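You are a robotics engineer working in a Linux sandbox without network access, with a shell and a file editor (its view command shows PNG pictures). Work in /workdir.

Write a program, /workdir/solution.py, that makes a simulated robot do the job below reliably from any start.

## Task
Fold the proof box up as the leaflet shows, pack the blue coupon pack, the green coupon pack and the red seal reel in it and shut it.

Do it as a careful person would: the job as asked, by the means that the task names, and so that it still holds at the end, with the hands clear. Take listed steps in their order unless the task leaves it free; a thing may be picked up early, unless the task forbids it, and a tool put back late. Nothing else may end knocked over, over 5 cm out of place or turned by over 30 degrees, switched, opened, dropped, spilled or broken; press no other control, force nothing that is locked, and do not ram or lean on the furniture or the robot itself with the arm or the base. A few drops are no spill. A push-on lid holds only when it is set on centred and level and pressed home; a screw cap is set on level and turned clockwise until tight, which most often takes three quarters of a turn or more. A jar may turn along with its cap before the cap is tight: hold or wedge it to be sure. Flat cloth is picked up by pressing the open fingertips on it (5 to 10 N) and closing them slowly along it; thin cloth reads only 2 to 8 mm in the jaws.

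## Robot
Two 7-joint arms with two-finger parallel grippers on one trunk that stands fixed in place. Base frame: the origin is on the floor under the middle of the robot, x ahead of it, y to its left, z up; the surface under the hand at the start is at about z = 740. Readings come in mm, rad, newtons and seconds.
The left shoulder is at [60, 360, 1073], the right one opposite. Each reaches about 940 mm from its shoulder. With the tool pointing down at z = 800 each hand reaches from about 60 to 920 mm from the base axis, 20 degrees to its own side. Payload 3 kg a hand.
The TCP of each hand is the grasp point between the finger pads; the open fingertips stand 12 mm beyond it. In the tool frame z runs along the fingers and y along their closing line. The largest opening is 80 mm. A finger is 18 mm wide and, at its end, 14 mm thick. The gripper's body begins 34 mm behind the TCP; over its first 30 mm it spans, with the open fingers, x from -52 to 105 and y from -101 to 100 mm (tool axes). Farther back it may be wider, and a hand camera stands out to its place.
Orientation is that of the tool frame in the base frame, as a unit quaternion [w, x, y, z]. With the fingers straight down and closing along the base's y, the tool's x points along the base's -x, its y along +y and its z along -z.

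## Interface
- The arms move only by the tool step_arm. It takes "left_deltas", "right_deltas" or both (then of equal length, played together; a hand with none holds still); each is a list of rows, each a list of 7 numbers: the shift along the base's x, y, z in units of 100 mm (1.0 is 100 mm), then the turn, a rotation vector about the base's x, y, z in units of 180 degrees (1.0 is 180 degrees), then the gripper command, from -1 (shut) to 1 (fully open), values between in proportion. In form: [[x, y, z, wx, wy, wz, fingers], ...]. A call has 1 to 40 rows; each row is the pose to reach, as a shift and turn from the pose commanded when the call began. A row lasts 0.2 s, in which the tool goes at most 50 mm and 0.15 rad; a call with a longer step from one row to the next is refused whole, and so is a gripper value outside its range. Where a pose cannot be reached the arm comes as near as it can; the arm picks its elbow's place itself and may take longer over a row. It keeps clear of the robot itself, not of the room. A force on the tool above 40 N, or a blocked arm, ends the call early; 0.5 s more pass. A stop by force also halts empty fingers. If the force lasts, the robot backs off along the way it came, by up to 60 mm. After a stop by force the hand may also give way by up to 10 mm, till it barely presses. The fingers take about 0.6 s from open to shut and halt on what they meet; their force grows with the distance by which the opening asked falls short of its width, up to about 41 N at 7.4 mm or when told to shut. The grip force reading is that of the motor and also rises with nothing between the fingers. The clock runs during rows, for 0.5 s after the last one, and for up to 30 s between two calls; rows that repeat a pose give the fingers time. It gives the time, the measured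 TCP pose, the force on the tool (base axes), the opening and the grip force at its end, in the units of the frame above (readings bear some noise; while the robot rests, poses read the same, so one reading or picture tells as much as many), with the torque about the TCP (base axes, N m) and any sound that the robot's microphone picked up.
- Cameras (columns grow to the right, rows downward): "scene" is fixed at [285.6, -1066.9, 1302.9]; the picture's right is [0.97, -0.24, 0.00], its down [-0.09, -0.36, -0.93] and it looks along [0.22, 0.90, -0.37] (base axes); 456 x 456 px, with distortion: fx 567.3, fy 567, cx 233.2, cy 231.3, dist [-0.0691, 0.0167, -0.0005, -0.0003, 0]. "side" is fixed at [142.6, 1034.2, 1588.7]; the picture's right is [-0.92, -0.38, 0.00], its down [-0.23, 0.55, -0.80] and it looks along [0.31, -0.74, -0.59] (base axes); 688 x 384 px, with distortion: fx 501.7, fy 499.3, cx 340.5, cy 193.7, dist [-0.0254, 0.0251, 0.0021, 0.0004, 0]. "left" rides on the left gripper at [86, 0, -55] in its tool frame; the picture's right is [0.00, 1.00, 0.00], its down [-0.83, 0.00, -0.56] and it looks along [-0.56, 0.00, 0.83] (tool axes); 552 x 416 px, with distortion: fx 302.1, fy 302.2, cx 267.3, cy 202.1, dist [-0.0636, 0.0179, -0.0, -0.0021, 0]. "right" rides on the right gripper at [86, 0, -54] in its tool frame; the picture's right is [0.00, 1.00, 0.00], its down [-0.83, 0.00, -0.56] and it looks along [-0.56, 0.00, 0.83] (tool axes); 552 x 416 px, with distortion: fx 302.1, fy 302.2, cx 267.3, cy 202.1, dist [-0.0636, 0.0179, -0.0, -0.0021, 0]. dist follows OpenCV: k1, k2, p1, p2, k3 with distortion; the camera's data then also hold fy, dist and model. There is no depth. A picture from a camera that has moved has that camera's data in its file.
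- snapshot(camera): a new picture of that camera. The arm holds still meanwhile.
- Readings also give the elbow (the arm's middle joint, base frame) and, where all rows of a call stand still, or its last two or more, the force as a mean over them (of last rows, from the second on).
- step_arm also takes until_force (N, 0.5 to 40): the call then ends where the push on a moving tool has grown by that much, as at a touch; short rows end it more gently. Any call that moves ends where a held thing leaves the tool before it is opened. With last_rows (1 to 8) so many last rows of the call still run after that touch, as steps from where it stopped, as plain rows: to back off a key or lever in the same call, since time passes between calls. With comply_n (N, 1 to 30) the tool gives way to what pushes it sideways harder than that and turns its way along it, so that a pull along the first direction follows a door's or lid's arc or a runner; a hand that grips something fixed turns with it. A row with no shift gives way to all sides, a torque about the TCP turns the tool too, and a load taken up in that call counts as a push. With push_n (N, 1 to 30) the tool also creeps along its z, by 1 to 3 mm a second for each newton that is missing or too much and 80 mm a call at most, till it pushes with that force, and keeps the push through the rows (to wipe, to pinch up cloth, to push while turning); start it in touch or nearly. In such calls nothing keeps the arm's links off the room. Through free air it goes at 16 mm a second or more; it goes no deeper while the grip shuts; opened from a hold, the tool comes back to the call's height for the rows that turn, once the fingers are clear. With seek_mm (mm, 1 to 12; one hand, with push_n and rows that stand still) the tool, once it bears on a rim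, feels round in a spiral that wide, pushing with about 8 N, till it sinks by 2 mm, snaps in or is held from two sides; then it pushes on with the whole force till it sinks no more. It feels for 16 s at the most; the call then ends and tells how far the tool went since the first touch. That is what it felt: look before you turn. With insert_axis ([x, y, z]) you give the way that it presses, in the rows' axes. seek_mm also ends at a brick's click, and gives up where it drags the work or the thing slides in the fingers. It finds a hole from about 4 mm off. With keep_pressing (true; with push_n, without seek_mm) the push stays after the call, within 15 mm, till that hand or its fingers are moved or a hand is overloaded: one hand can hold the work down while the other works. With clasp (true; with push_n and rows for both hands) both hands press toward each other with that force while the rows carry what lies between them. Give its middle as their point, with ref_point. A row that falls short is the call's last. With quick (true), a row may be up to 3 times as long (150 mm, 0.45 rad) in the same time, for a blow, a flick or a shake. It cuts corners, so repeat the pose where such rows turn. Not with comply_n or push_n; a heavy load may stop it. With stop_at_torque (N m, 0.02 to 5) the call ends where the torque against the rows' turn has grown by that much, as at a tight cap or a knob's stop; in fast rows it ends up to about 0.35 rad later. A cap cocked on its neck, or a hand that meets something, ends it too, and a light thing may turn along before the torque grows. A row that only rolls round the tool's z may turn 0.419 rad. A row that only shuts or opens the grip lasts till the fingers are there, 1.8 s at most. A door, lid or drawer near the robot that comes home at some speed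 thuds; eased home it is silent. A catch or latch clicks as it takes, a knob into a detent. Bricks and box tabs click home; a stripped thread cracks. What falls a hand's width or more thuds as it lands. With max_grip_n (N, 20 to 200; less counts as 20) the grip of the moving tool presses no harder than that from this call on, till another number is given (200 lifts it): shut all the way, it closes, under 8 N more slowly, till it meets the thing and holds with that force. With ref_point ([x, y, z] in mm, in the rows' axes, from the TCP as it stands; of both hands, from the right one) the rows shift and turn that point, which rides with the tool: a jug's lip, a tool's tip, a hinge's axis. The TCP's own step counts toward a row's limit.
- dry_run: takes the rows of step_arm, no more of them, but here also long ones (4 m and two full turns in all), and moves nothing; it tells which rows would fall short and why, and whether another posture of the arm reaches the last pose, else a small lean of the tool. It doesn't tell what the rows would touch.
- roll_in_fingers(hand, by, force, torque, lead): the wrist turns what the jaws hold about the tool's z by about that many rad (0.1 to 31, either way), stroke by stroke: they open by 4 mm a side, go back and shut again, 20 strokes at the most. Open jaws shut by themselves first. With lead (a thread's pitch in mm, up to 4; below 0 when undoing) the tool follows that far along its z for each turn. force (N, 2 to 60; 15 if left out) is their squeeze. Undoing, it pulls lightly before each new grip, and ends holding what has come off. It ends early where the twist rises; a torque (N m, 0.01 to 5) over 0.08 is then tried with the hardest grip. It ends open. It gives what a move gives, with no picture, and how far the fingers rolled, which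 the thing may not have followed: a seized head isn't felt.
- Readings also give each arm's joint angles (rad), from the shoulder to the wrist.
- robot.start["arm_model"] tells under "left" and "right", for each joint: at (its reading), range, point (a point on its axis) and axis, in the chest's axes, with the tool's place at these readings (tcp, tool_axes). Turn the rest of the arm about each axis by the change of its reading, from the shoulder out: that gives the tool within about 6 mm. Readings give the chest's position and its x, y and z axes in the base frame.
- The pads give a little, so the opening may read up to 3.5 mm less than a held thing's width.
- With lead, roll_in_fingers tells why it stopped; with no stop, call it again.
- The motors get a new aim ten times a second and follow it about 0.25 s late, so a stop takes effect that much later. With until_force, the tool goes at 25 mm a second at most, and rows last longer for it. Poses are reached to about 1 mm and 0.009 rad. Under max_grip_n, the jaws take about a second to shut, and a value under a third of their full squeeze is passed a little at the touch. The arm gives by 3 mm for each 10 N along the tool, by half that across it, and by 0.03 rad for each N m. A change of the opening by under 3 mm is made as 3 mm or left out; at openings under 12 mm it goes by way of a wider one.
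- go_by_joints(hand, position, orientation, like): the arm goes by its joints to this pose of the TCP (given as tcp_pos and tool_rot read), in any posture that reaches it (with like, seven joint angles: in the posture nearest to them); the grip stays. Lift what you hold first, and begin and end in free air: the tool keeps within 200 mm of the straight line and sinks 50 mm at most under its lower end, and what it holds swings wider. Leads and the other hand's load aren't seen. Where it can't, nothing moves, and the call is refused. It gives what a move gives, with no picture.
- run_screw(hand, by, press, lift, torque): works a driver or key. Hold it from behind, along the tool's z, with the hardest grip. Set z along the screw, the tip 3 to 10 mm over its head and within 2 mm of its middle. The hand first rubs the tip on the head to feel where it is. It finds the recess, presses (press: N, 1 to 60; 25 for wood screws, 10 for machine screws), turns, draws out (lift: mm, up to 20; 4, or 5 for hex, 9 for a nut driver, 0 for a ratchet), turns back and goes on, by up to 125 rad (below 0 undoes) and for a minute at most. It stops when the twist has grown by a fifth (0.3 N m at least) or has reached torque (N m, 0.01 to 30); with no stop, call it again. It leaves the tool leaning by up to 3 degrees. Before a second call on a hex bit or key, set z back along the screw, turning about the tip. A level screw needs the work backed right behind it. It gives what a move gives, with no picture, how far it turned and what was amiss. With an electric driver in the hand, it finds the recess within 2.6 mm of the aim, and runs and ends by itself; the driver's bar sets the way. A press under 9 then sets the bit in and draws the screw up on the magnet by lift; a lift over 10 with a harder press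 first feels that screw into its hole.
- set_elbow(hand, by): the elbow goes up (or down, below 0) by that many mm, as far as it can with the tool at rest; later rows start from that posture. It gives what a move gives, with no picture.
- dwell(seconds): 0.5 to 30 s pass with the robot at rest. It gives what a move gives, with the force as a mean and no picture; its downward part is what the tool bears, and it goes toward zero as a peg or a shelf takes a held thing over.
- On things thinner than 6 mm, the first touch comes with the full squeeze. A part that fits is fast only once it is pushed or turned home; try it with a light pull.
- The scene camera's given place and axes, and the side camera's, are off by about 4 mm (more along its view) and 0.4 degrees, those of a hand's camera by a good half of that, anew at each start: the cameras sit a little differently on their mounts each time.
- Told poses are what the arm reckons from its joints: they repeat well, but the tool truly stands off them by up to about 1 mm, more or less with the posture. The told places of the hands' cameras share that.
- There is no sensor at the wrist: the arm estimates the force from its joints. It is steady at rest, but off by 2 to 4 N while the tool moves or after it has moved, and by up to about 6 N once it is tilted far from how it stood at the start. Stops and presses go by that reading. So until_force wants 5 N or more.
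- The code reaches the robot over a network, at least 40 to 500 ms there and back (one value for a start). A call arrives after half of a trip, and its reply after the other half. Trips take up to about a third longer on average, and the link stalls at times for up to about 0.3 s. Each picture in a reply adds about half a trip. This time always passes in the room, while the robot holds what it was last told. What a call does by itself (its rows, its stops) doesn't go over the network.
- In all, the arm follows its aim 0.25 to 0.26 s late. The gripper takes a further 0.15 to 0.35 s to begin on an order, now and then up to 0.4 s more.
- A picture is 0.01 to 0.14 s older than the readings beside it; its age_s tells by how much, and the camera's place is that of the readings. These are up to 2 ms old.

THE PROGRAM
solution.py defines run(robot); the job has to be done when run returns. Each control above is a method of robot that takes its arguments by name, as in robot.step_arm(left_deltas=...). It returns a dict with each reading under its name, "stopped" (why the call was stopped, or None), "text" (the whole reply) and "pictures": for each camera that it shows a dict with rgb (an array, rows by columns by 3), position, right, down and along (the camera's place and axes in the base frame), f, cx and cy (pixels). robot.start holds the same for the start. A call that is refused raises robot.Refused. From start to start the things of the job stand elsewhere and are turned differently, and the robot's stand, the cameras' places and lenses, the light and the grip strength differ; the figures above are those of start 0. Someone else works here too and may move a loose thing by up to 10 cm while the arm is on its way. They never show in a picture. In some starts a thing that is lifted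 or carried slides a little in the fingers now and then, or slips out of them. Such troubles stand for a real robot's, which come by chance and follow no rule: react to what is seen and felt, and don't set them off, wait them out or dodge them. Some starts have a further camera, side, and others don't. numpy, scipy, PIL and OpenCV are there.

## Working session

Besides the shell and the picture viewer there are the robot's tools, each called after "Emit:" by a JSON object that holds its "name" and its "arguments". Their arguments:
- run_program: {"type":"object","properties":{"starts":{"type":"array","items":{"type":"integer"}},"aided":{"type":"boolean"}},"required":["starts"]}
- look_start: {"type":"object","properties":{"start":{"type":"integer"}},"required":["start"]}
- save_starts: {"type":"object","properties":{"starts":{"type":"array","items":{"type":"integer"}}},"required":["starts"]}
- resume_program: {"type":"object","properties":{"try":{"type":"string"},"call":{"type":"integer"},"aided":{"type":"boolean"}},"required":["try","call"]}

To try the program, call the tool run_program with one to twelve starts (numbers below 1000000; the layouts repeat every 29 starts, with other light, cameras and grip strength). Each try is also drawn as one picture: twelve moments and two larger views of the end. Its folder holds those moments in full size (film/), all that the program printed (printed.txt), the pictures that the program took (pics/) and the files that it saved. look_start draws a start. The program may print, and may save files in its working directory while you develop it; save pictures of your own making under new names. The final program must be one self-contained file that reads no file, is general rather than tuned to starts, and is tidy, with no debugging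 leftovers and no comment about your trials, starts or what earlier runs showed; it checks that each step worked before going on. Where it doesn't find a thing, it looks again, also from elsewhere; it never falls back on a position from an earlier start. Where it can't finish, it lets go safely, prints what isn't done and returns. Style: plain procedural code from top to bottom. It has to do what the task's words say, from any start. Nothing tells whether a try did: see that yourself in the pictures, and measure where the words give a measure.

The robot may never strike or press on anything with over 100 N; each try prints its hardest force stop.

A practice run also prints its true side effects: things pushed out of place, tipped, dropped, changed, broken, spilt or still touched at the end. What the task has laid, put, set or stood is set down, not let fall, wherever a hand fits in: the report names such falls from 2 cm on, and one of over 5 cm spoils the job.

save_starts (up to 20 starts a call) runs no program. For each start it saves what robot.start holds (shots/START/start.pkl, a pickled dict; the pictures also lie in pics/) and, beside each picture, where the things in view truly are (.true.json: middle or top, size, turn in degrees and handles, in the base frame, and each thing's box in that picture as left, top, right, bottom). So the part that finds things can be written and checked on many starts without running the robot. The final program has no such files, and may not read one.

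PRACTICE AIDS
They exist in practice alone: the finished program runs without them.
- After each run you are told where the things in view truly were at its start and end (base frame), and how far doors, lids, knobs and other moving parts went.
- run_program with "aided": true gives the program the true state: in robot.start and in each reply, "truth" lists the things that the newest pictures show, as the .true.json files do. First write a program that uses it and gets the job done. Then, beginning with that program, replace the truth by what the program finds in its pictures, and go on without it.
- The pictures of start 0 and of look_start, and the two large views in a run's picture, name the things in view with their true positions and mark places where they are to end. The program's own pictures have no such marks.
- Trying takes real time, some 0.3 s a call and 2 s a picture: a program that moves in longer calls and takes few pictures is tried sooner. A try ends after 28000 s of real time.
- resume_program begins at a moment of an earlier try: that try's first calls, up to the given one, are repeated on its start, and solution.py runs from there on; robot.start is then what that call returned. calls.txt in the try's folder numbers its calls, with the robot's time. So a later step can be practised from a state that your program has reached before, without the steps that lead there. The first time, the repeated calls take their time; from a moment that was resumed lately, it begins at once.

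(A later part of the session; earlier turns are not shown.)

View /workdir/dev/a.png

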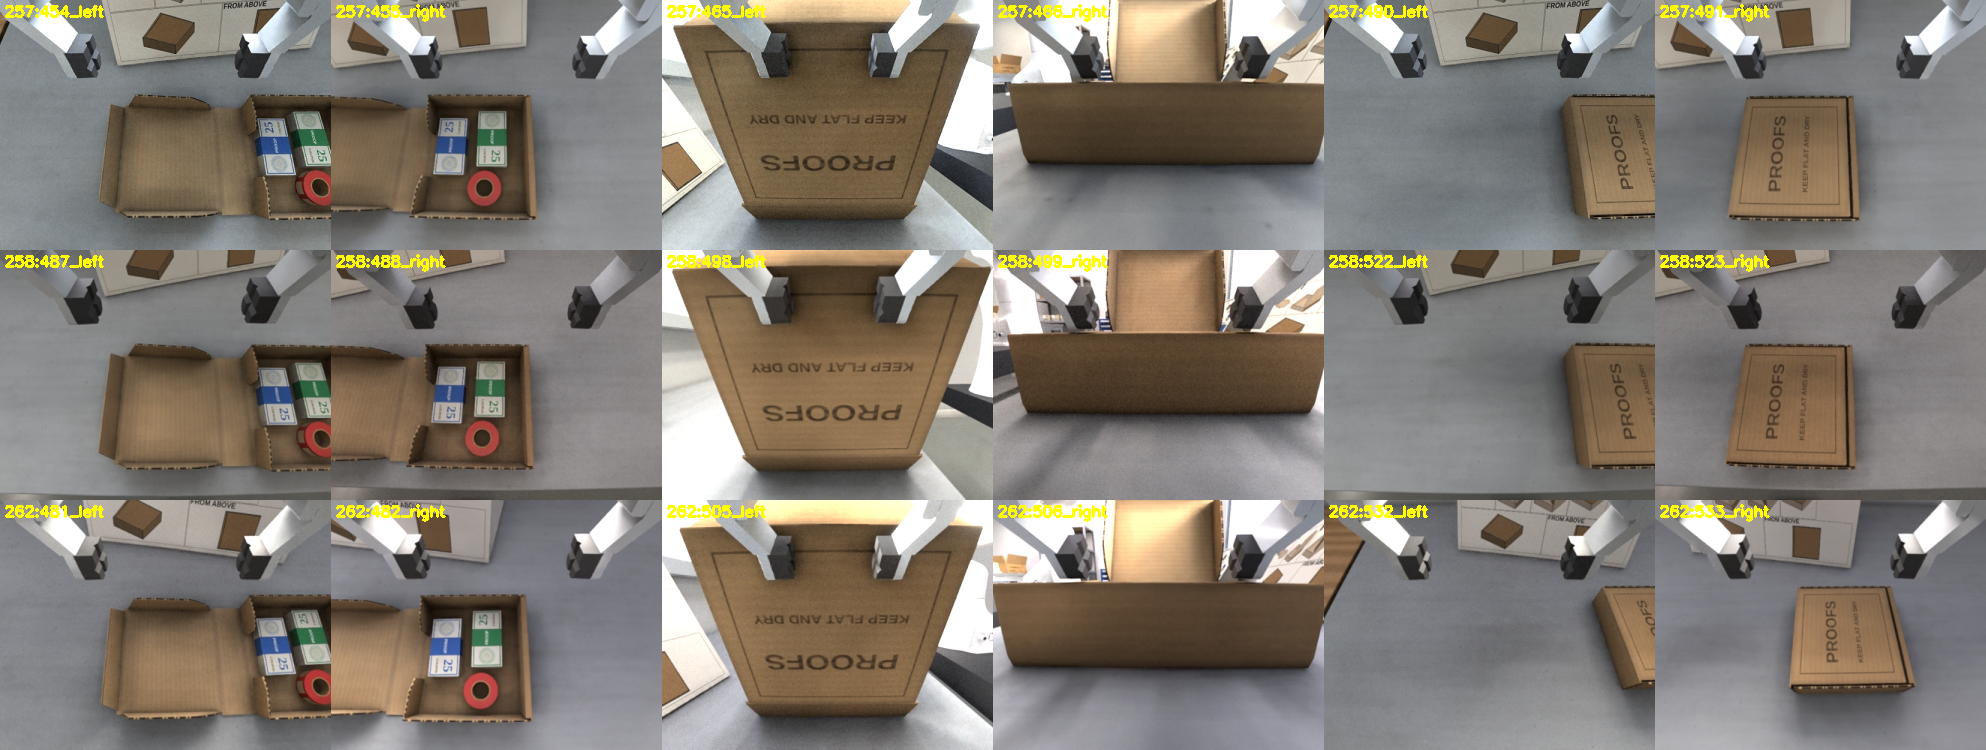

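View /workdir/dev/b.png

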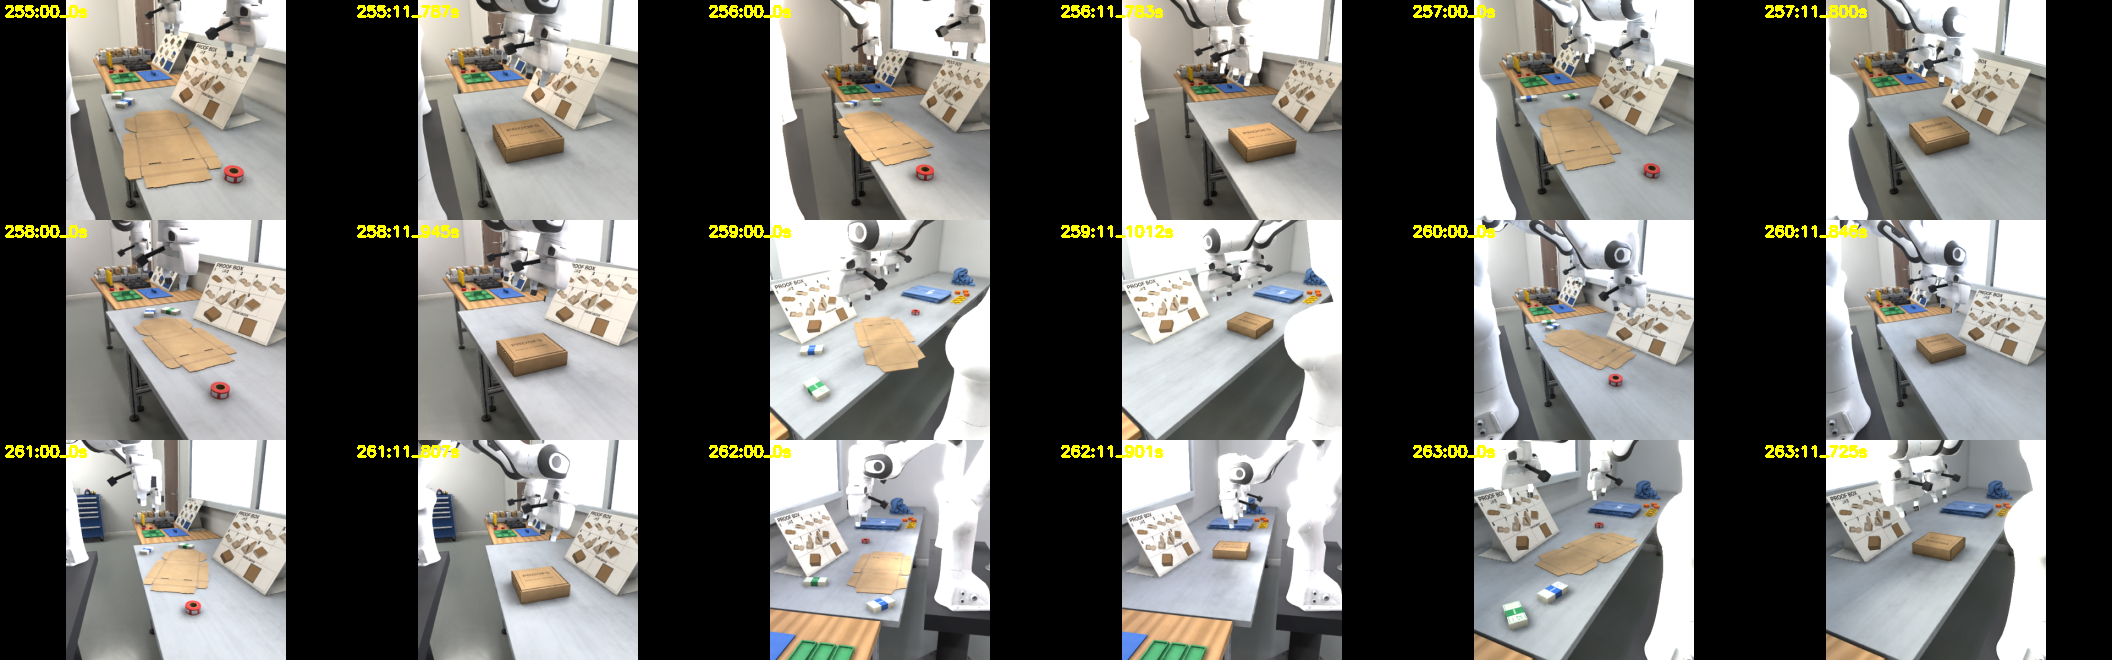

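Emit:
{"name": "run_program", "arguments": {"starts": [264,265,266,267,268,269,270,271,272,273], "aided": false}}

```text
start 264: the program ran to its end; ended at 798 s after 490 calls; force stops 1, the hardest at 40 N; side effects: none; picture: runs/153_start264/film.png
truly, at the start (base frame, mm): proof box middle [687.0, -70.0, 741.0], turned 11.0 degrees; blue coupon pack middle [582.0, 476.0, 750.0], turned 107.0 degrees; proof box inside top [687.0, -68.0, 743.0], turned 11.0 degrees; green coupon pack middle [789.0, 371.0, 750.0], turned 68.0 degrees; red seal reel middle [589.0, -322.0, 751.0], turned 131.0 degrees; proof box left front ear middle [595.0, -202.0, 741.0], turned to -0.0 degrees (shut 90.0, open 0.0); proof box left side middle [573.0, -92.0, 741.0], turned to 0.0 degrees (shut 90.0, open 0.0); proof box left back ear middle [553.0, 16.0, 741.0], turned to 0.0 degrees (shut 90.0, open 0.0); proof box lid flap middle [627.0, 242.0, 741.0], turned to 0.0 degrees (shut 90.0, open 0.0); proof box front wall middle [708.0, -179.0, 741.0], turned to -0.0 degrees (shut 90.0, open 0.0); proof box wall top middle [713.0, -206.0, 741.0], turned to -0.0 degrees (shut 90.0, open 0.0); proof box inner wall middle [718.0, -232.0, 741.0], turned to 0.0 degrees (shut 90.0, open 0.0); proof box left lid wing middle [542.0, 126.0, 741.0], turned to 0.0 degrees (shut 90.0, open 0.0); proof box lid middle [646.0, 142.0, 741.0], turned to 0.0 degrees (shut 90.0, open 0.0); proof box back wall middle [666.0, 39.0, 741.0], turned to -0.0 degrees (shut 90.0, open 0.0); proof box right lid wing middle [749.0, 165.0, 741.0], turned to 0.0 degrees (shut 90.0, open 0.0)
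truly, at the end (base frame, mm): proof box middle [577.0, -112.0, 741.0], turned 0.0 degrees; blue coupon pack middle [591.0, -70.0, 753.0], turned -179.0 degrees; proof box inside top [577.0, -110.0, 743.0], turned 0.0 degrees; green coupon pack middle [601.0, -140.0, 753.0], turned 179.0 degrees; red seal reel middle [524.0, -130.0, 754.0], turned 130.0 degrees; proof box wall top middle [576.0, -195.0, 790.0], turned to 89.0 degrees (shut 90.0, open 0.0); proof box lid middle [577.0, -105.0, 790.0], turned to 92.6 degrees (shut 90.0, open 0.0); proof box lid flap middle [576.0, -187.0, 770.0], turned to 87.0 degrees (shut 90.0, open 0.0); proof box inner wall middle [576.0, -192.0, 766.0], turned to 90.1 degrees (shut 90.0, open 0.0); proof box front wall middle [576.0, -199.0, 766.0], turned to 89.4 degrees (shut 90.0, open 0.0); proof box right front ear middle [639.0, -196.0, 766.0], turned to 89.6 degrees (shut 90.0, open 0.0); proof box right lid wing middle [664.0, -108.0, 771.0], turned to 89.0 degrees (shut 90.0, open 0.0); proof box left front ear middle [514.0, -195.0, 766.0], turned to 89.6 degrees (shut 90.0, open 0.0); proof box right side middle [668.0, -112.0, 766.0], turned to 89.2 degrees (shut 90.0, open 0.0); proof box left lid wing middle [489.0, -107.0, 771.0], turned to 88.1 degrees (shut 90.0, open 0.0); proof box left side middle [485.0, -111.0, 766.0], turned to 89.2 degrees (shut 90.0, open 0.0)
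truly, parts that move: proof box left front ear turns from 90 (shut) to 0 (open) degrees: -0 at the start, -14.5 to 144.1 on the way, 89.6 at the end; proof box left side turns from 90 (shut) to 0 (open) degrees: 0 at the start, 0 to 141.5 on the way, 89.2 at the end; proof box left back ear turns from 90 (shut) to 0 (open) degrees: 0 at the start, -14.5 to 161.5 on the way, 89.4 at the end; proof box lid flap turns from 90 (shut) to 0 (open) degrees: 0 at the start, 0 to 117 on the way, 87 at the end; proof box front wall turns from 90 (shut) to 0 (open) degrees: -0 at the start, -0 to 91.7 on the way, 89.4 at the end; proof box wall top turns from 90 (shut) to 0 (open) degrees: -0 at the start, -0 to 97.3 on the way, 89 at the end; proof box inner wall turns from 90 (shut) to 0 (open) degrees: 0 at the start, 0 to 106.2 on the way, 90.1 at the end; proof box left lid wing turns from 90 (shut) to 0 (open) degrees: 0 at the start, 0 to 150.6 on the way, 88.1 at the end
pack blue coupon pack: stopped in row 4 (left hand): the held thing left the tool; the commanded pose is now the measured one
The box is folded, packed and shut.

start 265: the program ran to its end; ended at 825 s after 489 calls; force stops 1, the hardest at 40 N; side effects: none; picture: runs/153_start265/film.png
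truly, at the start (base frame, mm): proof box middle [588.0, -153.0, 741.0], turned 26.0 degrees; blue coupon pack middle [544.0, 230.0, 750.0], turned -22.0 degrees; proof box inside top [588.0, -151.0, 743.0], turned 26.0 degrees; green coupon pack middle [838.0, 262.0, 750.0], turned 137.0 degrees; red seal reel middle [554.0, -556.0, 751.0], turned 60.0 degrees; proof box left front ear middle [535.0, -305.0, 741.0], turned to -0.0 degrees (shut 90.0, open 0.0); proof box left side middle [485.0, -204.0, 741.0], turned to 0.0 degrees (shut 90.0, open 0.0); proof box front wall middle [637.0, -252.0, 741.0], turned to -0.0 degrees (shut 90.0, open 0.0); proof box wall top middle [650.0, -277.0, 741.0], turned to -0.0 degrees (shut 90.0, open 0.0); proof box inner wall middle [662.0, -301.0, 741.0], turned to -0.0 degrees (shut 90.0, open 0.0); proof box right lid wing middle [586.0, 91.0, 741.0], turned to 0.0 degrees (shut 90.0, open 0.0); proof box lid flap middle [447.0, 131.0, 741.0], turned to 0.0 degrees (shut 90.0, open 0.0); proof box lid middle [492.0, 41.0, 741.0], turned to -0.0 degrees (shut 90.0, open 0.0); proof box left back ear middle [436.0, -105.0, 741.0], turned to 0.0 degrees (shut 90.0, open 0.0); proof box right front ear middle [742.0, -202.0, 741.0], turned to -0.0 degrees (shut 90.0, open 0.0); proof box right back ear middle [643.0, -3.0, 741.0], turned to 0.0 degrees (shut 90.0, open 0.0)
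truly, at the end (base frame, mm): proof box middle [578.0, -110.0, 741.0], turned 1.0 degrees; blue coupon pack middle [592.0, -67.0, 753.0], turned 1.0 degrees; proof box inside top [578.0, -109.0, 743.0], turned 1.0 degrees; green coupon pack middle [605.0, -137.0, 753.0], turned -179.0 degrees; red seal reel middle [525.0, -128.0, 754.0], turned 63.0 degrees; proof box wall top middle [579.0, -194.0, 790.0], turned to 88.3 degrees (shut 90.0, open 0.0); proof box lid middle [578.0, -103.0, 789.0], turned to 92.7 degrees (shut 90.0, open 0.0); proof box lid flap middle [579.0, -186.0, 770.0], turned to 86.9 degrees (shut 90.0, open 0.0); proof box inner wall middle [579.0, -190.0, 766.0], turned to 90.9 degrees (shut 90.0, open 0.0); proof box front wall middle [579.0, -197.0, 766.0], turned to 89.4 degrees (shut 90.0, open 0.0); proof box right front ear middle [642.0, -193.0, 766.0], turned to 89.6 degrees (shut 90.0, open 0.0); proof box right lid wing middle [665.0, -105.0, 771.0], turned to 89.2 degrees (shut 90.0, open 0.0); proof box left front ear middle [517.0, -195.0, 766.0], turned to 89.6 degrees (shut 90.0, open 0.0); proof box right side middle [670.0, -109.0, 766.0], turned to 89.2 degrees (shut 90.0, open 0.0); proof box left lid wing middle [490.0, -108.0, 771.0], turned to 87.8 degrees (shut 90.0, open 0.0); proof box left side middle [486.0, -112.0, 766.0], turned to 89.2 degrees (shut 90.0, open 0.0)
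truly, parts that move: proof box left front ear turns from 90 (shut) to 0 (open) degrees: -0 at the start, -21.3 to 145.5 on the way, 89.6 at the end; proof box left side turns from 90 (shut) to 0 (open) degrees: 0 at the start, 0 to 143.7 on the way, 89.2 at the end; proof box front wall turns from 90 (shut) to 0 (open) degrees: -0 at the start, -0 to 91 on the way, 89.4 at the end; proof box wall top turns from 90 (shut) to 0 (open) degrees: -0 at the start, -0 to 97.4 on the way, 88.3 at the end; proof box inner wall turns from 90 (shut) to 0 (open) degrees: -0 at the start, -0 to 107.3 on the way, 90.9 at the end; proof box right lid wing turns from 90 (shut) to 0 (open) degrees: 0 at the start, 0 to 152.1 on the way, 89.2 at the end; proof box lid flap turns from 90 (shut) to 0 (open) degrees: 0 at the start, 0 to 116.9 on the way, 86.9 at the end; proof box lid turns from 90 (shut) to 0 (open) degrees: -0 at the start, -0.2 to 92.7 on the way, 92.7 at the end
shut: stopped in row 2 (left hand): the force on the tool passed its limit at 40 N (the readings are from after the stop); the commanded pose is now the measured one
The box is folded, packed and shut.

start 266: the program ran to its end; ended at 836 s after 493 calls; force stops 0; side effects: none; picture: runs/153_start266/film.png
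truly, at the start (base frame, mm): proof box middle [540.0, -49.0, 741.0], turned -14.0 degrees; blue coupon pack middle [476.0, 323.0, 750.0], turned -54.0 degrees; proof box inside top [540.0, -47.0, 743.0], turned -14.0 degrees; green coupon pack middle [622.0, 365.0, 750.0], turned 65.0 degrees; red seal reel middle [596.0, -350.0, 751.0], turned -109.0 degrees; proof box lid flap middle [617.0, 258.0, 741.0], turned to 0.0 degrees (shut 90.0, open 0.0); proof box lid middle [593.0, 161.0, 741.0], turned to 0.0 degrees (shut 90.0, open 0.0); proof box left lid wing middle [491.0, 190.0, 741.0], turned to 0.0 degrees (shut 90.0, open 0.0); proof box right lid wing middle [696.0, 138.0, 741.0], turned to 0.0 degrees (shut 90.0, open 0.0); proof box back wall middle [567.0, 58.0, 741.0], turned to -0.0 degrees (shut 90.0, open 0.0); proof box left back ear middle [455.0, 86.0, 741.0], turned to 0.0 degrees (shut 90.0, open 0.0); proof box front wall middle [512.0, -156.0, 741.0], turned to -0.0 degrees (shut 90.0, open 0.0); proof box wall top middle [506.0, -183.0, 741.0], turned to -0.0 degrees (shut 90.0, open 0.0); proof box inner wall middle [499.0, -209.0, 741.0], turned to 0.0 degrees (shut 90.0, open 0.0); proof box left front ear middle [400.0, -130.0, 741.0], turned to -0.0 degrees (shut 90.0, open 0.0); proof box left side middle [427.0, -21.0, 741.0], turned to 0.0 degrees (shut 90.0, open 0.0)
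truly, at the end (base frame, mm): proof box middle [559.0, -114.0, 741.0], turned 0.0 degrees; blue coupon pack middle [578.0, -71.0, 753.0], turned 0.0 degrees; proof box inside top [559.0, -112.0, 743.0], turned 0.0 degrees; green coupon pack middle [588.0, -142.0, 753.0], turned 179.0 degrees; red seal reel middle [507.0, -133.0, 754.0], turned -111.0 degrees; proof box lid middle [559.0, -107.0, 789.0], turned to 92.7 degrees (shut 90.0, open 0.0); proof box left lid wing middle [472.0, -110.0, 771.0], turned to 88.5 degrees (shut 90.0, open 0.0); proof box left back ear middle [495.0, -30.0, 766.0], turned to 89.4 degrees (shut 90.0, open 0.0); proof box left side middle [467.0, -114.0, 766.0], turned to 89.2 degrees (shut 90.0, open 0.0); proof box back wall middle [559.0, -26.0, 766.0], turned to 87.3 degrees (shut 90.0, open 0.0); proof box wall top middle [559.0, -198.0, 790.0], turned to 90.2 degrees (shut 90.0, open 0.0); proof box left front ear middle [497.0, -197.0, 766.0], turned to 89.6 degrees (shut 90.0, open 0.0); proof box lid flap middle [559.0, -189.0, 770.0], turned to 86.9 degrees (shut 90.0, open 0.0); proof box right back ear middle [624.0, -31.0, 766.0], turned to 89.4 degrees (shut 90.0, open 0.0); proof box inner wall middle [559.0, -194.0, 766.0], turned to 89.0 degrees (shut 90.0, open 0.0); proof box front wall middle [559.0, -201.0, 766.0], turned to 89.4 degrees (shut 90.0, open 0.0)
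truly, parts that move: proof box lid flap turns from 90 (shut) to 0 (open) degrees: 0 at the start, 0 to 117.2 on the way, 86.9 at the end; proof box lid turns from 90 (shut) to 0 (open) degrees: 0 at the start, -0.2 to 92.7 on the way, 92.7 at the end; proof box left lid wing turns from 90 (shut) to 0 (open) degrees: 0 at the start, 0 to 151.6 on the way, 88.5 at the end; proof box right lid wing turns from 90 (shut) to 0 (open) degrees: 0 at the start, 0 to 151.7 on the way, 88.6 at the end; proof box back wall turns from 90 (shut) to 0 (open) degrees: -0 at the start, -0.5 to 90.6 on the way, 87.3 at the end; proof box left back ear turns from 90 (shut) to 0 (open) degrees: 0 at the start, -25.8 to 160.9 on the way, 89.4 at the end; proof box front wall turns from 90 (shut) to 0 (open) degrees: -0 at the start, -0 to 91.1 on the way, 89.4 at the end; proof box wall top turns from 90 (shut) to 0 (open) degrees: -0 at the start, -0 to 97.7 on the way, 90.2 at the end
The box is folded, packed and shut.

start 267: the program ran to its end; ended at 821 s after 492 calls; force stops 1, the hardest at 40 N; side effects: none; picture: runs/153_start267/film.png
truly, at the start (base frame, mm): proof box middle [540.0, 8.0, 741.0], turned 28.0 degrees; blue coupon pack middle [487.0, 380.0, 750.0], turned -107.0 degrees; proof box inside top [540.0, 9.0, 743.0], turned 28.0 degrees; green coupon pack middle [756.0, 292.0, 750.0], turned -65.0 degrees; red seal reel middle [665.0, -329.0, 751.0], turned 101.0 degrees; proof box right lid wing middle [529.0, 251.0, 741.0], turned to 0.0 degrees (shut 90.0, open 0.0); proof box lid middle [437.0, 198.0, 741.0], turned to -0.0 degrees (shut 90.0, open 0.0); proof box right back ear middle [589.0, 159.0, 741.0], turned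 to 0.0 degrees (shut 90.0, open 0.0); proof box back wall middle [488.0, 105.0, 741.0], turned to -0.0 degrees (shut 90.0, open 0.0); proof box lid flap middle [389.0, 287.0, 741.0], turned to 0.0 degrees (shut 90.0, open 0.0); proof box left front ear middle [492.0, -146.0, 741.0], turned to -0.0 degrees (shut 90.0, open 0.0); proof box wall top middle [606.0, -114.0, 741.0], turned to -0.0 degrees (shut 90.0, open 0.0); proof box front wall middle [593.0, -90.0, 741.0], turned to -0.0 degrees (shut 90.0, open 0.0); proof box inner wall middle [619.0, -138.0, 741.0], turned to -0.0 degrees (shut 90.0, open 0.0); proof box left lid wing middle [343.0, 150.0, 741.0], turned to 0.0 degrees (shut 90.0, open 0.0); proof box left side middle [439.0, -48.0, 741.0], turned to 0.0 degrees (shut 90.0, open 0.0)
truly, at the end (base frame, mm): proof box middle [570.0, -114.0, 741.0], turned 0.0 degrees; blue coupon pack middle [583.0, -71.0, 753.0], turned 0.0 degrees; proof box inside top [570.0, -113.0, 743.0], turned 0.0 degrees; green coupon pack middle [596.0, -141.0, 753.0], turned 1.0 degrees; red seal reel middle [514.0, -132.0, 754.0], turned 103.0 degrees; proof box wall top middle [570.0, -198.0, 790.0], turned to 88.6 degrees (shut 90.0, open 0.0); proof box lid middle [570.0, -107.0, 789.0], turned to 92.7 degrees (shut 90.0, open 0.0); proof box lid flap middle [570.0, -189.0, 770.0], turned to 86.8 degrees (shut 90.0, open 0.0); proof box inner wall middle [570.0, -194.0, 766.0], turned to 90.6 degrees (shut 90.0, open 0.0); proof box front wall middle [570.0, -201.0, 766.0], turned to 89.4 degrees (shut 90.0, open 0.0); proof box right front ear middle [633.0, -197.0, 766.0], turned to 89.6 degrees (shut 90.0, open 0.0); proof box right lid wing middle [657.0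, -109.0, 771.0], turned to 88.8 degrees (shut 90.0, open 0.0); proof box left front ear middle [508.0, -198.0, 766.0], turned to 89.6 degrees (shut 90.0, open 0.0); proof box right side middle [662.0, -113.0, 766.0], turned to 89.2 degrees (shut 90.0, open 0.0); proof box left lid wing middle [482.0, -111.0, 771.0], turned to 88.2 degrees (shut 90.0, open 0.0); proof box left side middle [478.0, -115.0, 766.0], turned to 89.2 degrees (shut 90.0, open 0.0)
truly, parts that move: proof box right lid wing turns from 90 (shut) to 0 (open) degrees: 0 at the start, 0 to 152.1 on the way, 88.8 at the end; proof box lid turns from 90 (shut) to 0 (open) degrees: -0 at the start, -0.1 to 92.7 on the way, 92.7 at the end; proof box right back ear turns from 90 (shut) to 0 (open) degrees: 0 at the start, -27.1 to 161.5 on the way, 89.8 at the end; proof box back wall turns from 90 (shut) to 0 (open) degrees: -0 at the start, -0.4 to 90.6 on the way, 87.6 at the end; proof box lid flap turns from 90 (shut) to 0 (open) degrees: 0 at the start, 0 to 119.2 on the way, 86.8 at the end; proof box left front ear turns from 90 (shut) to 0 (open) degrees: -0 at the start, -21.9 to 146.8 on the way, 89.6 at the end; proof box wall top turns from 90 (shut) to 0 (open) degrees: -0 at the start, -0 to 97.3 on the way, 88.6 at the end; proof box front wall turns from 90 (shut) to 0 (open) degrees: -0 at the start, -0 to 91.3 on the way, 89.4 at the end
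The box is folded, packed and shut.

start 268: the program ran to its end; ended at 882 s after 490 calls; force stops 0; side effects: none; picture: runs/153_start268/film.png
truly, at the start (base frame, mm): proof box middle [498.0, -153.0, 741.0], turned 30.0 degrees; blue coupon pack middle [459.0, 312.0, 750.0], turned 147.0 degrees; proof box inside top [497.0, -151.0, 743.0], turned 30.0 degrees; green coupon pack middle [710.0, 266.0, 750.0], turned -63.0 degrees; red seal reel middle [542.0, -433.0, 751.0], turned 127.0 degrees; proof box inner wall middle [580.0, -296.0, 741.0], turned to -0.0 degrees (shut 90.0, open 0.0); proof box wall top middle [567.0, -273.0, 741.0], turned to -0.0 degrees (shut 90.0, open 0.0); proof box front wall middle [553.0, -249.0, 741.0], turned to -0.0 degrees (shut 90.0, open 0.0); proof box right lid wing middle [481.0, 90.0, 741.0], turned to 0.0 degrees (shut 90.0, open 0.0); proof box left front ear middle [453.0, -307.0, 741.0], turned to -0.0 degrees (shut 90.0, open 0.0); proof box right front ear middle [654.0, -193.0, 741.0], turned to -0.0 degrees (shut 90.0, open 0.0); proof box lid flap middle [341.0, 123.0, 741.0], turned to 0.0 degrees (shut 90.0, open 0.0); proof box lid middle [391.0, 35.0, 741.0], turned to -0.0 degrees (shut 90.0, open 0.0); proof box right back ear middle [544.0, 0.0, 741.0], turned to 0.0 degrees (shut 90.0, open 0.0); proof box left side middle [398.0, -210.0, 741.0], turned to 0.0 degrees (shut 90.0, open 0.0); proof box right side middle [599.0, -95.0, 741.0], turned to 0.0 degrees (shut 90.0, open 0.0)
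truly, at the end (base frame, mm): proof box middle [516.0, -113.0, 741.0], turned 2.0 degrees; blue coupon pack middle [531.0, -69.0, 753.0], turned -177.0 degrees; proof box inside top [515.0, -111.0, 743.0], turned 2.0 degrees; green coupon pack middle [546.0, -138.0, 753.0], turned 3.0 degrees; red seal reel middle [463.0, -133.0, 754.0], turned 129.0 degrees; proof box lid middle [515.0, -106.0, 789.0], turned to 92.8 degrees (shut 90.0, open 0.0); proof box left lid wing middle [428.0, -112.0, 771.0], turned to 88.6 degrees (shut 90.0, open 0.0); proof box left back ear middle [447.0, -32.0, 766.0], turned to 89.4 degrees (shut 90.0, open 0.0); proof box left side middle [424.0, -116.0, 766.0], turned to 89.2 degrees (shut 90.0, open 0.0); proof box back wall middle [512.0, -25.0, 766.0], turned to 87.4 degrees (shut 90.0, open 0.0); proof box wall top middle [519.0, -196.0, 790.0], turned to 89.0 degrees (shut 90.0, open 0.0); proof box left front ear middle [456.0, -199.0, 766.0], turned to 89.6 degrees (shut 90.0, open 0.0); proof box lid flap middle [519.0, -188.0, 769.0], turned to 86.7 degrees (shut 90.0, open 0.0); proof box right back ear middle [577.0, -27.0, 766.0], turned to 89.4 degrees (shut 90.0, open 0.0); proof box inner wall middle [519.0, -192.0, 766.0], turned to 90.2 degrees (shut 90.0, open 0.0); proof box front wall middle [519.0, -200.0, 766.0], turned to 89.4 degrees (shut 90.0, open 0.0)
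truly, parts that move: proof box inner wall turns from 90 (shut) to 0 (open) degrees: -0 at the start, -0 to 107.5 on the way, 90.2 at the end; proof box wall top turns from 90 (shut) to 0 (open) degrees: -0 at the start, -0 to 97.3 on the way, 89 at the end; proof box front wall turns from 90 (shut) to 0 (open) degrees: -0 at the start, -0 to 91 on the way, 89.4 at the end; proof box right lid wing turns from 90 (shut) to 0 (open) degrees: 0 at the start, 0 to 151.8 on the way, 89 at the end; proof box left front ear turns from 90 (shut) to 0 (open) degrees: -0 at the start, -24.8 to 144.6 on the way, 89.6 at the end; proof box right front ear turns from 90 (shut) to 0 (open) degrees: -0 at the start, -24.9 to 147.3 on the way, 89.6 at the end; proof box lid flap turns from 90 (shut) to 0 (open) degrees: 0 at the start, 0 to 115.6 on the way, 86.7 at the end; proof box lid turns from 90 (shut) to 0 (open) degrees: -0 at the start, -0.1 to 92.9 on the way, 92.8 at the end
The box is folded, packed and shut.

start 269: the program ran to its end; ended at 877 s after 499 calls; force stops 0; side effects: none; picture: runs/153_start269/film.png
truly, at the start (base frame, mm): proof box middle [451.0, -194.0, 741.0], turned -6.0 degrees; blue coupon pack middle [640.0, 175.0, 750.0], turned -11.0 degrees; proof box inside top [451.0, -192.0, 743.0], turned -6.0 degrees; green coupon pack middle [509.0, 319.0, 750.0], turned -132.0 degrees; red seal reel middle [323.0, -419.0, 751.0], turned -43.0 degrees; proof box wall top middle [436.0, -331.0, 741.0], turned to -0.0 degrees (shut 90.0, open 0.0); proof box inner wall middle [433.0, -358.0, 741.0], turned to 0.0 degrees (shut 90.0, open 0.0); proof box front wall middle [439.0, -304.0, 741.0], turned to -0.0 degrees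 (shut 90.0, open 0.0); proof box lid flap middle [485.0, 122.0, 741.0], turned to 0.0 degrees (shut 90.0, open 0.0); proof box left front ear middle [324.0, -293.0, 741.0], turned to -0.0 degrees (shut 90.0, open 0.0); proof box right lid wing middle [580.0, 13.0, 741.0], turned to 0.0 degrees (shut 90.0, open 0.0); proof box right front ear middle [554.0, -318.0, 741.0], turned to -0.0 degrees (shut 90.0, open 0.0); proof box left side middle [336.0, -181.0, 741.0], turned to 0.0 degrees (shut 90.0, open 0.0); proof box lid middle [475.0, 21.0, 741.0], turned to 0.0 degrees (shut 90.0, open 0.0); proof box right side middle [566.0, -206.0, 741.0], turned to 0.0 degrees (shut 90.0, open 0.0); proof box back wall middle [463.0, -84.0, 741.0], turned to -0.0 degrees (shut 90.0, open 0.0)
truly, at the end (base frame, mm): proof box middle [448.0, -116.0, 741.0], turned -1.0 degrees; blue coupon pack middle [464.0, -74.0, 753.0], turned -1.0 degrees; proof box inside top [448.0, -114.0, 743.0], turned -1.0 degrees; green coupon pack middle [474.0, -144.0, 753.0], turned 179.0 degrees; red seal reel middle [393.0, -134.0, 754.0], turned -41.0 degrees; proof box lid middle [448.0, -109.0, 790.0], turned to 92.6 degrees (shut 90.0, open 0.0); proof box left lid wing middle [360.0, -111.0, 771.0], turned to 88.5 degrees (shut 90.0, open 0.0); proof box left back ear middle [384.0, -32.0, 766.0], turned to 89.4 degrees (shut 90.0, open 0.0); proof box left side middle [356.0, -115.0, 766.0], turned to 89.2 degrees (shut 90.0, open 0.0); proof box back wall middle [448.0, -28.0, 766.0], turned to 87.3 degrees (shut 90.0, open 0.0); proof box wall top middle [447.0, -199.0, 790.0], turned to 89.3 degrees (shut 90.0, open 0.0); proof box left front ear middle [384.0, -199.0, 766.0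], turned to 89.6 degrees (shut 90.0, open 0.0); proof box lid flap middle [447.0, -191.0, 770.0], turned to 86.9 degrees (shut 90.0, open 0.0); proof box right back ear middle [513.0, -33.0, 766.0], turned to 89.4 degrees (shut 90.0, open 0.0); proof box inner wall middle [447.0, -196.0, 766.0], turned to 89.9 degrees (shut 90.0, open 0.0); proof box front wall middle [447.0, -203.0, 766.0], turned to 89.4 degrees (shut 90.0, open 0.0)
truly, parts that move: proof box wall top turns from 90 (shut) to 0 (open) degrees: -0 at the start, -0 to 97.3 on the way, 89.3 at the end; proof box inner wall turns from 90 (shut) to 0 (open) degrees: 0 at the start, 0 to 109 on the way, 89.9 at the end; proof box front wall turns from 90 (shut) to 0 (open) degrees: -0 at the start, -0 to 91 on the way, 89.4 at the end; proof box lid flap turns from 90 (shut) to 0 (open) degrees: 0 at the start, 0 to 121 on the way, 86.9 at the end; proof box left front ear turns from 90 (shut) to 0 (open) degrees: -0 at the start, -24.6 to 143.8 on the way, 89.6 at the end; proof box right lid wing turns from 90 (shut) to 0 (open) degrees: 0 at the start, 0 to 151.6 on the way, 88.7 at the end; proof box right front ear turns from 90 (shut) to 0 (open) degrees: -0 at the start, -27.6 to 143.8 on the way, 89.6 at the end; proof box left side turns from 90 (shut) to 0 (open) degrees: 0 at the start, 0 to 144.9 on the way, 89.2 at the end
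pack blue coupon pack: the blue coupon pack has moved
The box is folded, packed and shut.

start 270: the program ran to its end; ended at 778 s after 490 calls; force stops 0; side effects: none; picture: runs/153_start270/film.png
truly, at the start (base frame, mm): proof box middle [449.0, -12.0, 741.0], turned -20.0 degrees; blue coupon pack middle [780.0, 338.0, 750.0], turned -168.0 degrees; proof box inside top [449.0, -11.0, 743.0], turned -20.0 degrees; green coupon pack middle [512.0, 357.0, 750.0], turned -8.0 degrees; red seal reel middle [530.0, -259.0, 751.0], turned -112.0 degrees; proof box lid flap middle [558.0, 286.0, 741.0], turned to 0.0 degrees (shut 90.0, open 0.0); proof box right front ear middle [519.0, -158.0, 741.0], turned to -0.0 degrees (shut 90.0, open 0.0); proof box wall top middle [401.0, -142.0, 741.0], turned to -0.0 degrees (shut 90.0, open 0.0); proof box front wall middle [411.0, -116.0, 741.0], turned to -0.0 degrees (shut 90.0, open 0.0); proof box inner wall middle [392.0, -167.0, 741.0], turned to 0.0 degrees (shut 90.0, open 0.0); proof box left lid wing middle [425.0, 230.0, 741.0], turned to 0.0 degrees (shut 90.0, open 0.0); proof box lid middle [523.0, 191.0, 741.0], turned to 0.0 degrees (shut 90.0, open 0.0); proof box right side middle [557.0, -52.0, 741.0], turned to 0.0 degrees (shut 90.0, open 0.0); proof box right lid wing middle [624.0, 157.0, 741.0], turned to 0.0 degrees (shut 90.0, open 0.0); proof box left front ear middle [302.0, -78.0, 741.0], turned to -0.0 degrees (shut 90.0, open 0.0); proof box right back ear middle [595.0, 52.0, 741.0], turned to 0.0 degrees (shut 90.0, open 0.0)
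truly, at the end (base frame, mm): proof box middle [485.0, -115.0, 741.0], turned 0.0 degrees; blue coupon pack middle [502.0, -73.0, 753.0], turned -179.0 degrees; proof box inside top [485.0, -113.0, 743.0], turned 0.0 degrees; green coupon pack middle [514.0, -142.0, 753.0], turned 1.0 degrees; red seal reel middle [432.0, -134.0, 754.0], turned -112.0 degrees; proof box lid middle [485.0, -108.0, 789.0], turned to 92.8 degrees (shut 90.0, open 0.0); proof box left lid wing middle [397.0, -112.0, 771.0], turned to 88.4 degrees (shut 90.0, open 0.0); proof box left back ear middle [419.0, -32.0, 766.0], turned to 89.4 degrees (shut 90.0, open 0.0); proof box left side middle [393.0, -116.0, 766.0], turned to 89.2 degrees (shut 90.0, open 0.0); proof box back wall middle [484.0, -27.0, 766.0], turned to 87.3 degrees (shut 90.0, open 0.0); proof box wall top middle [486.0, -199.0, 789.0], turned to 90.7 degrees (shut 90.0, open 0.0); proof box left front ear middle [423.0, -199.0, 766.0], turned to 89.6 degrees (shut 90.0, open 0.0); proof box lid flap middle [486.0, -190.0, 769.0], turned to 86.8 degrees (shut 90.0, open 0.0); proof box right back ear middle [549.0, -31.0, 766.0], turned to 89.4 degrees (shut 90.0, open 0.0); proof box inner wall middle [486.0, -195.0, 766.0], turned to 88.5 degrees (shut 90.0, open 0.0); proof box front wall middle [486.0, -202.0, 766.0], turned to 89.4 degrees (shut 90.0, open 0.0)
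truly, parts that move: proof box lid flap turns from 90 (shut) to 0 (open) degrees: 0 at the start, 0 to 117 on the way, 86.8 at the end; proof box right front ear turns from 90 (shut) to 0 (open) degrees: -0 at the start, -23.9 to 144.8 on the way, 89.6 at the end; proof box wall top turns from 90 (shut) to 0 (open) degrees: -0 at the start, -0 to 97.1 on the way, 90.7 at the end; proof box front wall turns from 90 (shut) to 0 (open) degrees: -0 at the start, -0 to 91.5 on the way, 89.4 at the end; proof box inner wall turns from 90 (shut) to 0 (open) degrees: 0 at the start, 0 to 108.9 on the way, 88.5 at the end; proof box left lid wing turns from 90 (shut) to 0 (open) degrees: 0 at the start, 0 to 151.4 on the way, 88.4 at the end; proof box lid turns from 90 (shut) to 0 (open) degrees: 0 at the start, -0.1 to 92.9 on the way, 92.8 at the end; proof box right side turns from 90 (shut) to 0 (open) degrees: 0 at the start, 0 to 144.7 on the way, 89.2 at the end
The box is folded, packed and shut.

start 271: the program ran to its end; ended at 947 s after 590 calls; force stops 0; side effects: none; picture: runs/153_start271/film.png
truly, at the start (base frame, mm): proof box middle [547.0, 121.0, 741.0], turned -171.0 degrees; blue coupon pack middle [454.0, 399.0, 750.0], turned -104.0 degrees; proof box inside top [547.0, 120.0, 743.0], turned -171.0 degrees; green coupon pack middle [603.0, 392.0, 750.0], turned -20.0 degrees; red seal reel middle [532.0, -312.0, 751.0], turned 80.0 degrees; proof box right back ear middle [449.0, -5.0, 741.0], turned to 0.0 degrees (shut 90.0, open 0.0); proof box right lid wing middle [475.0, -111.0, 741.0], turned to 0.0 degrees (shut 90.0, open 0.0); proof box back wall middle [563.0, 12.0, 741.0], turned to -0.0 degrees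 (shut 90.0, open 0.0); proof box lid middle [579.0, -93.0, 741.0], turned to 0.0 degrees (shut 90.0, open 0.0); proof box right side middle [432.0, 104.0, 741.0], turned to 0.0 degrees (shut 90.0, open 0.0); proof box lid flap middle [594.0, -192.0, 741.0], turned to 0.0 degrees (shut 90.0, open 0.0); proof box left lid wing middle [684.0, -80.0, 741.0], turned to 0.0 degrees (shut 90.0, open 0.0); proof box left back ear middle [677.0, 29.0, 741.0], turned to 0.0 degrees (shut 90.0, open 0.0); proof box left side middle [661.0, 138.0, 741.0], turned to 0.0 degrees (shut 90.0, open 0.0); proof box inner wall middle [522.0, 285.0, 741.0], turned to 0.0 degrees (shut 90.0, open 0.0); proof box right front ear middle [416.0, 215.0, 741.0], turned to -0.0 degrees (shut 90.0, open 0.0)
truly, at the end (base frame, mm): proof box middle [508.0, 113.0, 741.0], turned -180.0 degrees; blue coupon pack middle [522.0, 71.0, 753.0], turned 0.0 degrees; proof box inside top [508.0, 111.0, 743.0], turned -180.0 degrees; green coupon pack middle [535.0, 140.0, 753.0], turned -1.0 degrees; red seal reel middle [455.0, 131.0, 754.0], turned 80.0 degrees; proof box wall top middle [507.0, 197.0, 790.0], turned to 87.5 degrees (shut 90.0, open 0.0); proof box lid middle [508.0, 106.0, 789.0], turned to 92.6 degrees (shut 90.0, open 0.0); proof box lid flap middle [507.0, 188.0, 770.0], turned to 86.9 degrees (shut 90.0, open 0.0); proof box inner wall middle [507.0, 193.0, 766.0], turned to 91.6 degrees (shut 90.0, open 0.0); proof box front wall middle [507.0, 200.0, 766.0], turned to 89.4 degrees (shut 90.0, open 0.0); proof box left front ear middle [570.0, 197.0, 766.0], turned to 89.6 degrees (shut 90.0, open 0.0); proof box left lid wing middle [595.0, 110.0, 771.0], turned to 88.8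 degrees (shut 90.0, open 0.0); proof box right front ear middle [445.0, 196.0, 766.0], turned to 89.6 degrees (shut 90.0, open 0.0); proof box left side middle [600.0, 114.0, 766.0], turned to 89.2 degrees (shut 90.0, open 0.0); proof box right lid wing middle [420.0, 109.0, 771.0], turned to 88.4 degrees (shut 90.0, open 0.0); proof box right side middle [416.0, 113.0, 766.0], turned to 89.2 degrees (shut 90.0, open 0.0)
truly, parts that move: proof box right back ear turns from 90 (shut) to 0 (open) degrees: 0 at the start, -24.9 to 161.3 on the way, 89.4 at the end; proof box right lid wing turns from 90 (shut) to 0 (open) degrees: 0 at the start, 0 to 151.3 on the way, 88.4 at the end; proof box back wall turns from 90 (shut) to 0 (open) degrees: -0 at the start, -0.7 to 90.6 on the way, 87.3 at the end; proof box lid turns from 90 (shut) to 0 (open) degrees: 0 at the start, -0.2 to 92.6 on the way, 92.6 at the end; proof box right side turns from 90 (shut) to 0 (open) degrees: 0 at the start, 0 to 145 on the way, 89.2 at the end; proof box lid flap turns from 90 (shut) to 0 (open) degrees: 0 at the start, 0 to 118.5 on the way, 86.9 at the end; proof box left lid wing turns from 90 (shut) to 0 (open) degrees: 0 at the start, 0 to 152.1 on the way, 88.8 at the end; proof box left back ear turns from 90 (shut) to 0 (open) degrees: 0 at the start, -25.5 to 160.5 on the way, 89.4 at the end
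pack blue coupon pack: the blue coupon pack has moved
pack blue coupon pack: the fingers did not get round the blue coupon pack
pack blue coupon pack: the fingers did not get round the blue coupon pack
pack blue coupon pack: the fingers did not get round the blue coupon pack
The box is folded, packed and shut.

start 272: the program ran to its end; ended at 737 s after 447 calls; force stops 0; side effects: none; picture: runs/153_start272/film.png
truly, at the start (base frame, mm): proof box middle [628.0, -116.0, 741.0], turned 0.0 degrees; blue coupon pack middle [494.0, 314.0, 750.0], turned -9.0 degrees; proof box inside top [628.0, -114.0, 743.0], turned 0.0 degrees; green coupon pack middle [624.0, 422.0, 750.0], turned 106.0 degrees; red seal reel middle [526.0, -360.0, 751.0], turned -50.0 degrees; proof box lid flap middle [629.0, 201.0, 741.0], turned to 0.0 degrees (shut 90.0, open 0.0); proof box left lid wing middle [523.0, 104.0, 741.0], turned to 0.0 degrees (shut 90.0, open 0.0); proof box lid middle [629.0, 100.0, 741.0], turned to 0.0 degrees (shut 90.0, open 0.0); proof box inner wall middle [627.0, -281.0, 741.0], turned to 0.0 degrees (shut 90.0, open 0.0); proof box wall top middle [627.0, -254.0, 741.0], turned to -0.0 degrees (shut 90.0, open 0.0); proof box front wall middle [627.0, -227.0, 741.0], turned to -0.0 degrees (shut 90.0, open 0.0); proof box right lid wing middle [734.0, 103.0, 741.0], turned to 0.0 degrees (shut 90.0, open 0.0); proof box left front ear middle [512.0, -228.0, 741.0], turned to -0.0 degrees (shut 90.0, open 0.0); proof box left back ear middle [513.0, -5.0, 741.0], turned to 0.0 degrees (shut 90.0, open 0.0); proof box back wall middle [628.0, -5.0, 741.0], turned to -0.0 degrees (shut 90.0, open 0.0); proof box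 right front ear middle [743.0, -229.0, 741.0], turned to -0.0 degrees (shut 90.0, open 0.0)
truly, at the end (base frame, mm): proof box middle [567.0, -115.0, 741.0], turned 1.0 degrees; blue coupon pack middle [581.0, -71.0, 753.0], turned 0.0 degrees; proof box inside top [567.0, -113.0, 743.0], turned 1.0 degrees; green coupon pack middle [594.0, -142.0, 753.0], turned -179.0 degrees; red seal reel middle [514.0, -134.0, 754.0], turned -49.0 degrees; proof box wall top middle [568.0, -199.0, 790.0], turned to 89.1 degrees (shut 90.0, open 0.0); proof box lid middle [567.0, -108.0, 789.0], turned to 92.6 degrees (shut 90.0, open 0.0); proof box lid flap middle [568.0, -190.0, 770.0], turned to 86.8 degrees (shut 90.0, open 0.0); proof box inner wall middle [568.0, -195.0, 766.0], turned to 90.2 degrees (shut 90.0, open 0.0); proof box front wall middle [568.0, -202.0, 766.0], turned to 89.4 degrees (shut 90.0, open 0.0); proof box right front ear middle [631.0, -198.0, 766.0], turned to 89.6 degrees (shut 90.0, open 0.0); proof box right lid wing middle [654.0, -110.0, 771.0], turned to 88.7 degrees (shut 90.0, open 0.0); proof box left front ear middle [506.0, -199.0, 766.0], turned to 89.6 degrees (shut 90.0, open 0.0); proof box right side middle [659.0, -114.0, 766.0], turned to 89.2 degrees (shut 90.0, open 0.0); proof box left lid wing middle [479.0, -112.0, 771.0], turned to 88.1 degrees (shut 90.0, open 0.0); proof box left side middle [475.0, -116.0, 766.0], turned to 89.2 degrees (shut 90.0, open 0.0)
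truly, parts that move: proof box lid flap turns from 90 (shut) to 0 (open) degrees: 0 at the start, 0 to 117.9 on the way, 86.8 at the end; proof box left lid wing turns from 90 (shut) to 0 (open) degrees: 0 at the start, 0 to 150.9 on the way, 88.1 at the end; proof box lid turns from 90 (shut) to 0 (open) degrees: 0 at the start, -0.1 to 92.7 on the way, 92.6 at the end; proof box inner wall turns from 90 (shut) to 0 (open) degrees: 0 at the start, 0 to 102.1 on the way, 90.2 at the end; proof box wall top turns from 90 (shut) to 0 (open) degrees: -0 at the start, -0 to 97.3 on the way, 89.1 at the end; proof box front wall turns from 90 (shut) to 0 (open) degrees: -0 at the start, -0 to 92 on the way, 89.4 at the end; proof box right lid wing turns from 90 (shut) to 0 (open) degrees: 0 at the start, 0 to 152.1 on the way, 88.7 at the end; proof box left front ear turns from 90 (shut) to 0 (open) degrees: -0 at the start, -23.5 to 144.3 on the way, 89.6 at the end
The box is folded, packed and shut.

start 273: the program ran to its end; ended at 809 s after 446 calls; force stops 0; side effects: none; picture: runs/153_start273/film.png
truly, at the start (base frame, mm): proof box middle [548.0, -133.0, 741.0], turned 24.0 degrees; blue coupon pack middle [536.0, 328.0, 750.0], turned 10.0 degrees; proof box inside top [547.0, -132.0, 743.0], turned 24.0 degrees; green coupon pack middle [809.0, 259.0, 750.0], turned 40.0 degrees; red seal reel middle [561.0, -519.0, 751.0], turned -153.0 degrees; proof box left front ear middle [488.0, -283.0, 741.0], turned to -0.0 degrees (shut 90.0, open 0.0); proof box inner wall middle [615.0, -284.0, 741.0], turned to -0.0 degrees (shut 90.0, open 0.0); proof box wall top middle [604.0, -259.0, 741.0], turned to -0.0 degrees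 (shut 90.0, open 0.0); proof box front wall middle [593.0, -234.0, 741.0], turned to -0.0 degrees (shut 90.0, open 0.0); proof box right lid wing middle [555.0, 110.0, 741.0], turned to 0.0 degrees (shut 90.0, open 0.0); proof box lid flap middle [419.0, 157.0, 741.0], turned to 0.0 degrees (shut 90.0, open 0.0); proof box left side middle [442.0, -180.0, 741.0], turned to 0.0 degrees (shut 90.0, open 0.0); proof box lid middle [460.0, 65.0, 741.0], turned to -0.0 degrees (shut 90.0, open 0.0); proof box right front ear middle [699.0, -189.0, 741.0], turned to -0.0 degrees (shut 90.0, open 0.0); proof box right back ear middle [609.0, 14.0, 741.0], turned to 0.0 degrees (shut 90.0, open 0.0); proof box right side middle [653.0, -86.0, 741.0], turned to 0.0 degrees (shut 90.0, open 0.0)
truly, at the end (base frame, mm): proof box middle [571.0, -117.0, 741.0], turned 0.0 degrees; blue coupon pack middle [585.0, -71.0, 753.0], turned 0.0 degrees; proof box inside top [571.0, -115.0, 743.0], turned 0.0 degrees; green coupon pack middle [597.0, -142.0, 753.0], turned 0.0 degrees; red seal reel middle [518.0, -134.0, 754.0], turned -156.0 degrees; proof box wall top middle [571.0, -200.0, 790.0], turned to 88.8 degrees (shut 90.0, open 0.0); proof box lid middle [570.0, -110.0, 789.0], turned to 92.8 degrees (shut 90.0, open 0.0); proof box lid flap middle [571.0, -192.0, 769.0], turned to 86.6 degrees (shut 90.0, open 0.0); proof box inner wall middle [571.0, -197.0, 766.0], turned to 90.6 degrees (shut 90.0, open 0.0); proof box front wall middle [571.0, -204.0, 766.0], turned to 89.4 degrees (shut 90.0, open 0.0); proof box right front ear middle [634.0, -200.0, 766.0], turned to 89.6 degrees (shut 90.0, open 0.0); proof box right lid wing middle [658.0, -112.0, 771.0],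 turned to 88.8 degrees (shut 90.0, open 0.0); proof box left front ear middle [508.0, -201.0, 766.0], turned to 89.6 degrees (shut 90.0, open 0.0); proof box right side middle [662.0, -116.0, 766.0], turned to 89.2 degrees (shut 90.0, open 0.0); proof box left lid wing middle [483.0, -113.0, 771.0], turned to 88.1 degrees (shut 90.0, open 0.0); proof box left side middle [479.0, -117.0, 766.0], turned to 89.2 degrees (shut 90.0, open 0.0)
truly, parts that move: proof box left front ear turns from 90 (shut) to 0 (open) degrees: -0 at the start, -19.4 to 143.2 on the way, 89.6 at the end; proof box inner wall turns from 90 (shut) to 0 (open) degrees: -0 at the start, -0 to 110.3 on the way, 90.6 at the end; proof box wall top turns from 90 (shut) to 0 (open) degrees: -0 at the start, -0 to 97.4 on the way, 88.8 at the end; proof box front wall turns from 90 (shut) to 0 (open) degrees: -0 at the start, -0 to 91.7 on the way, 89.4 at the end; proof box right lid wing turns from 90 (shut) to 0 (open) degrees: 0 at the start, 0 to 152 on the way, 88.8 at the end; proof box lid flap turns from 90 (shut) to 0 (open) degrees: 0 at the start, 0 to 114.9 on the way, 86.6 at the end; proof box left side turns from 90 (shut) to 0 (open) degrees: 0 at the start, 0 to 143 on the way, 89.2 at the end; proof box lid turns from 90 (shut) to 0 (open) degrees: -0 at the start, -0.4 to 92.8 on the way, 92.8 at the end
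The box is folded, packed and shut.
```

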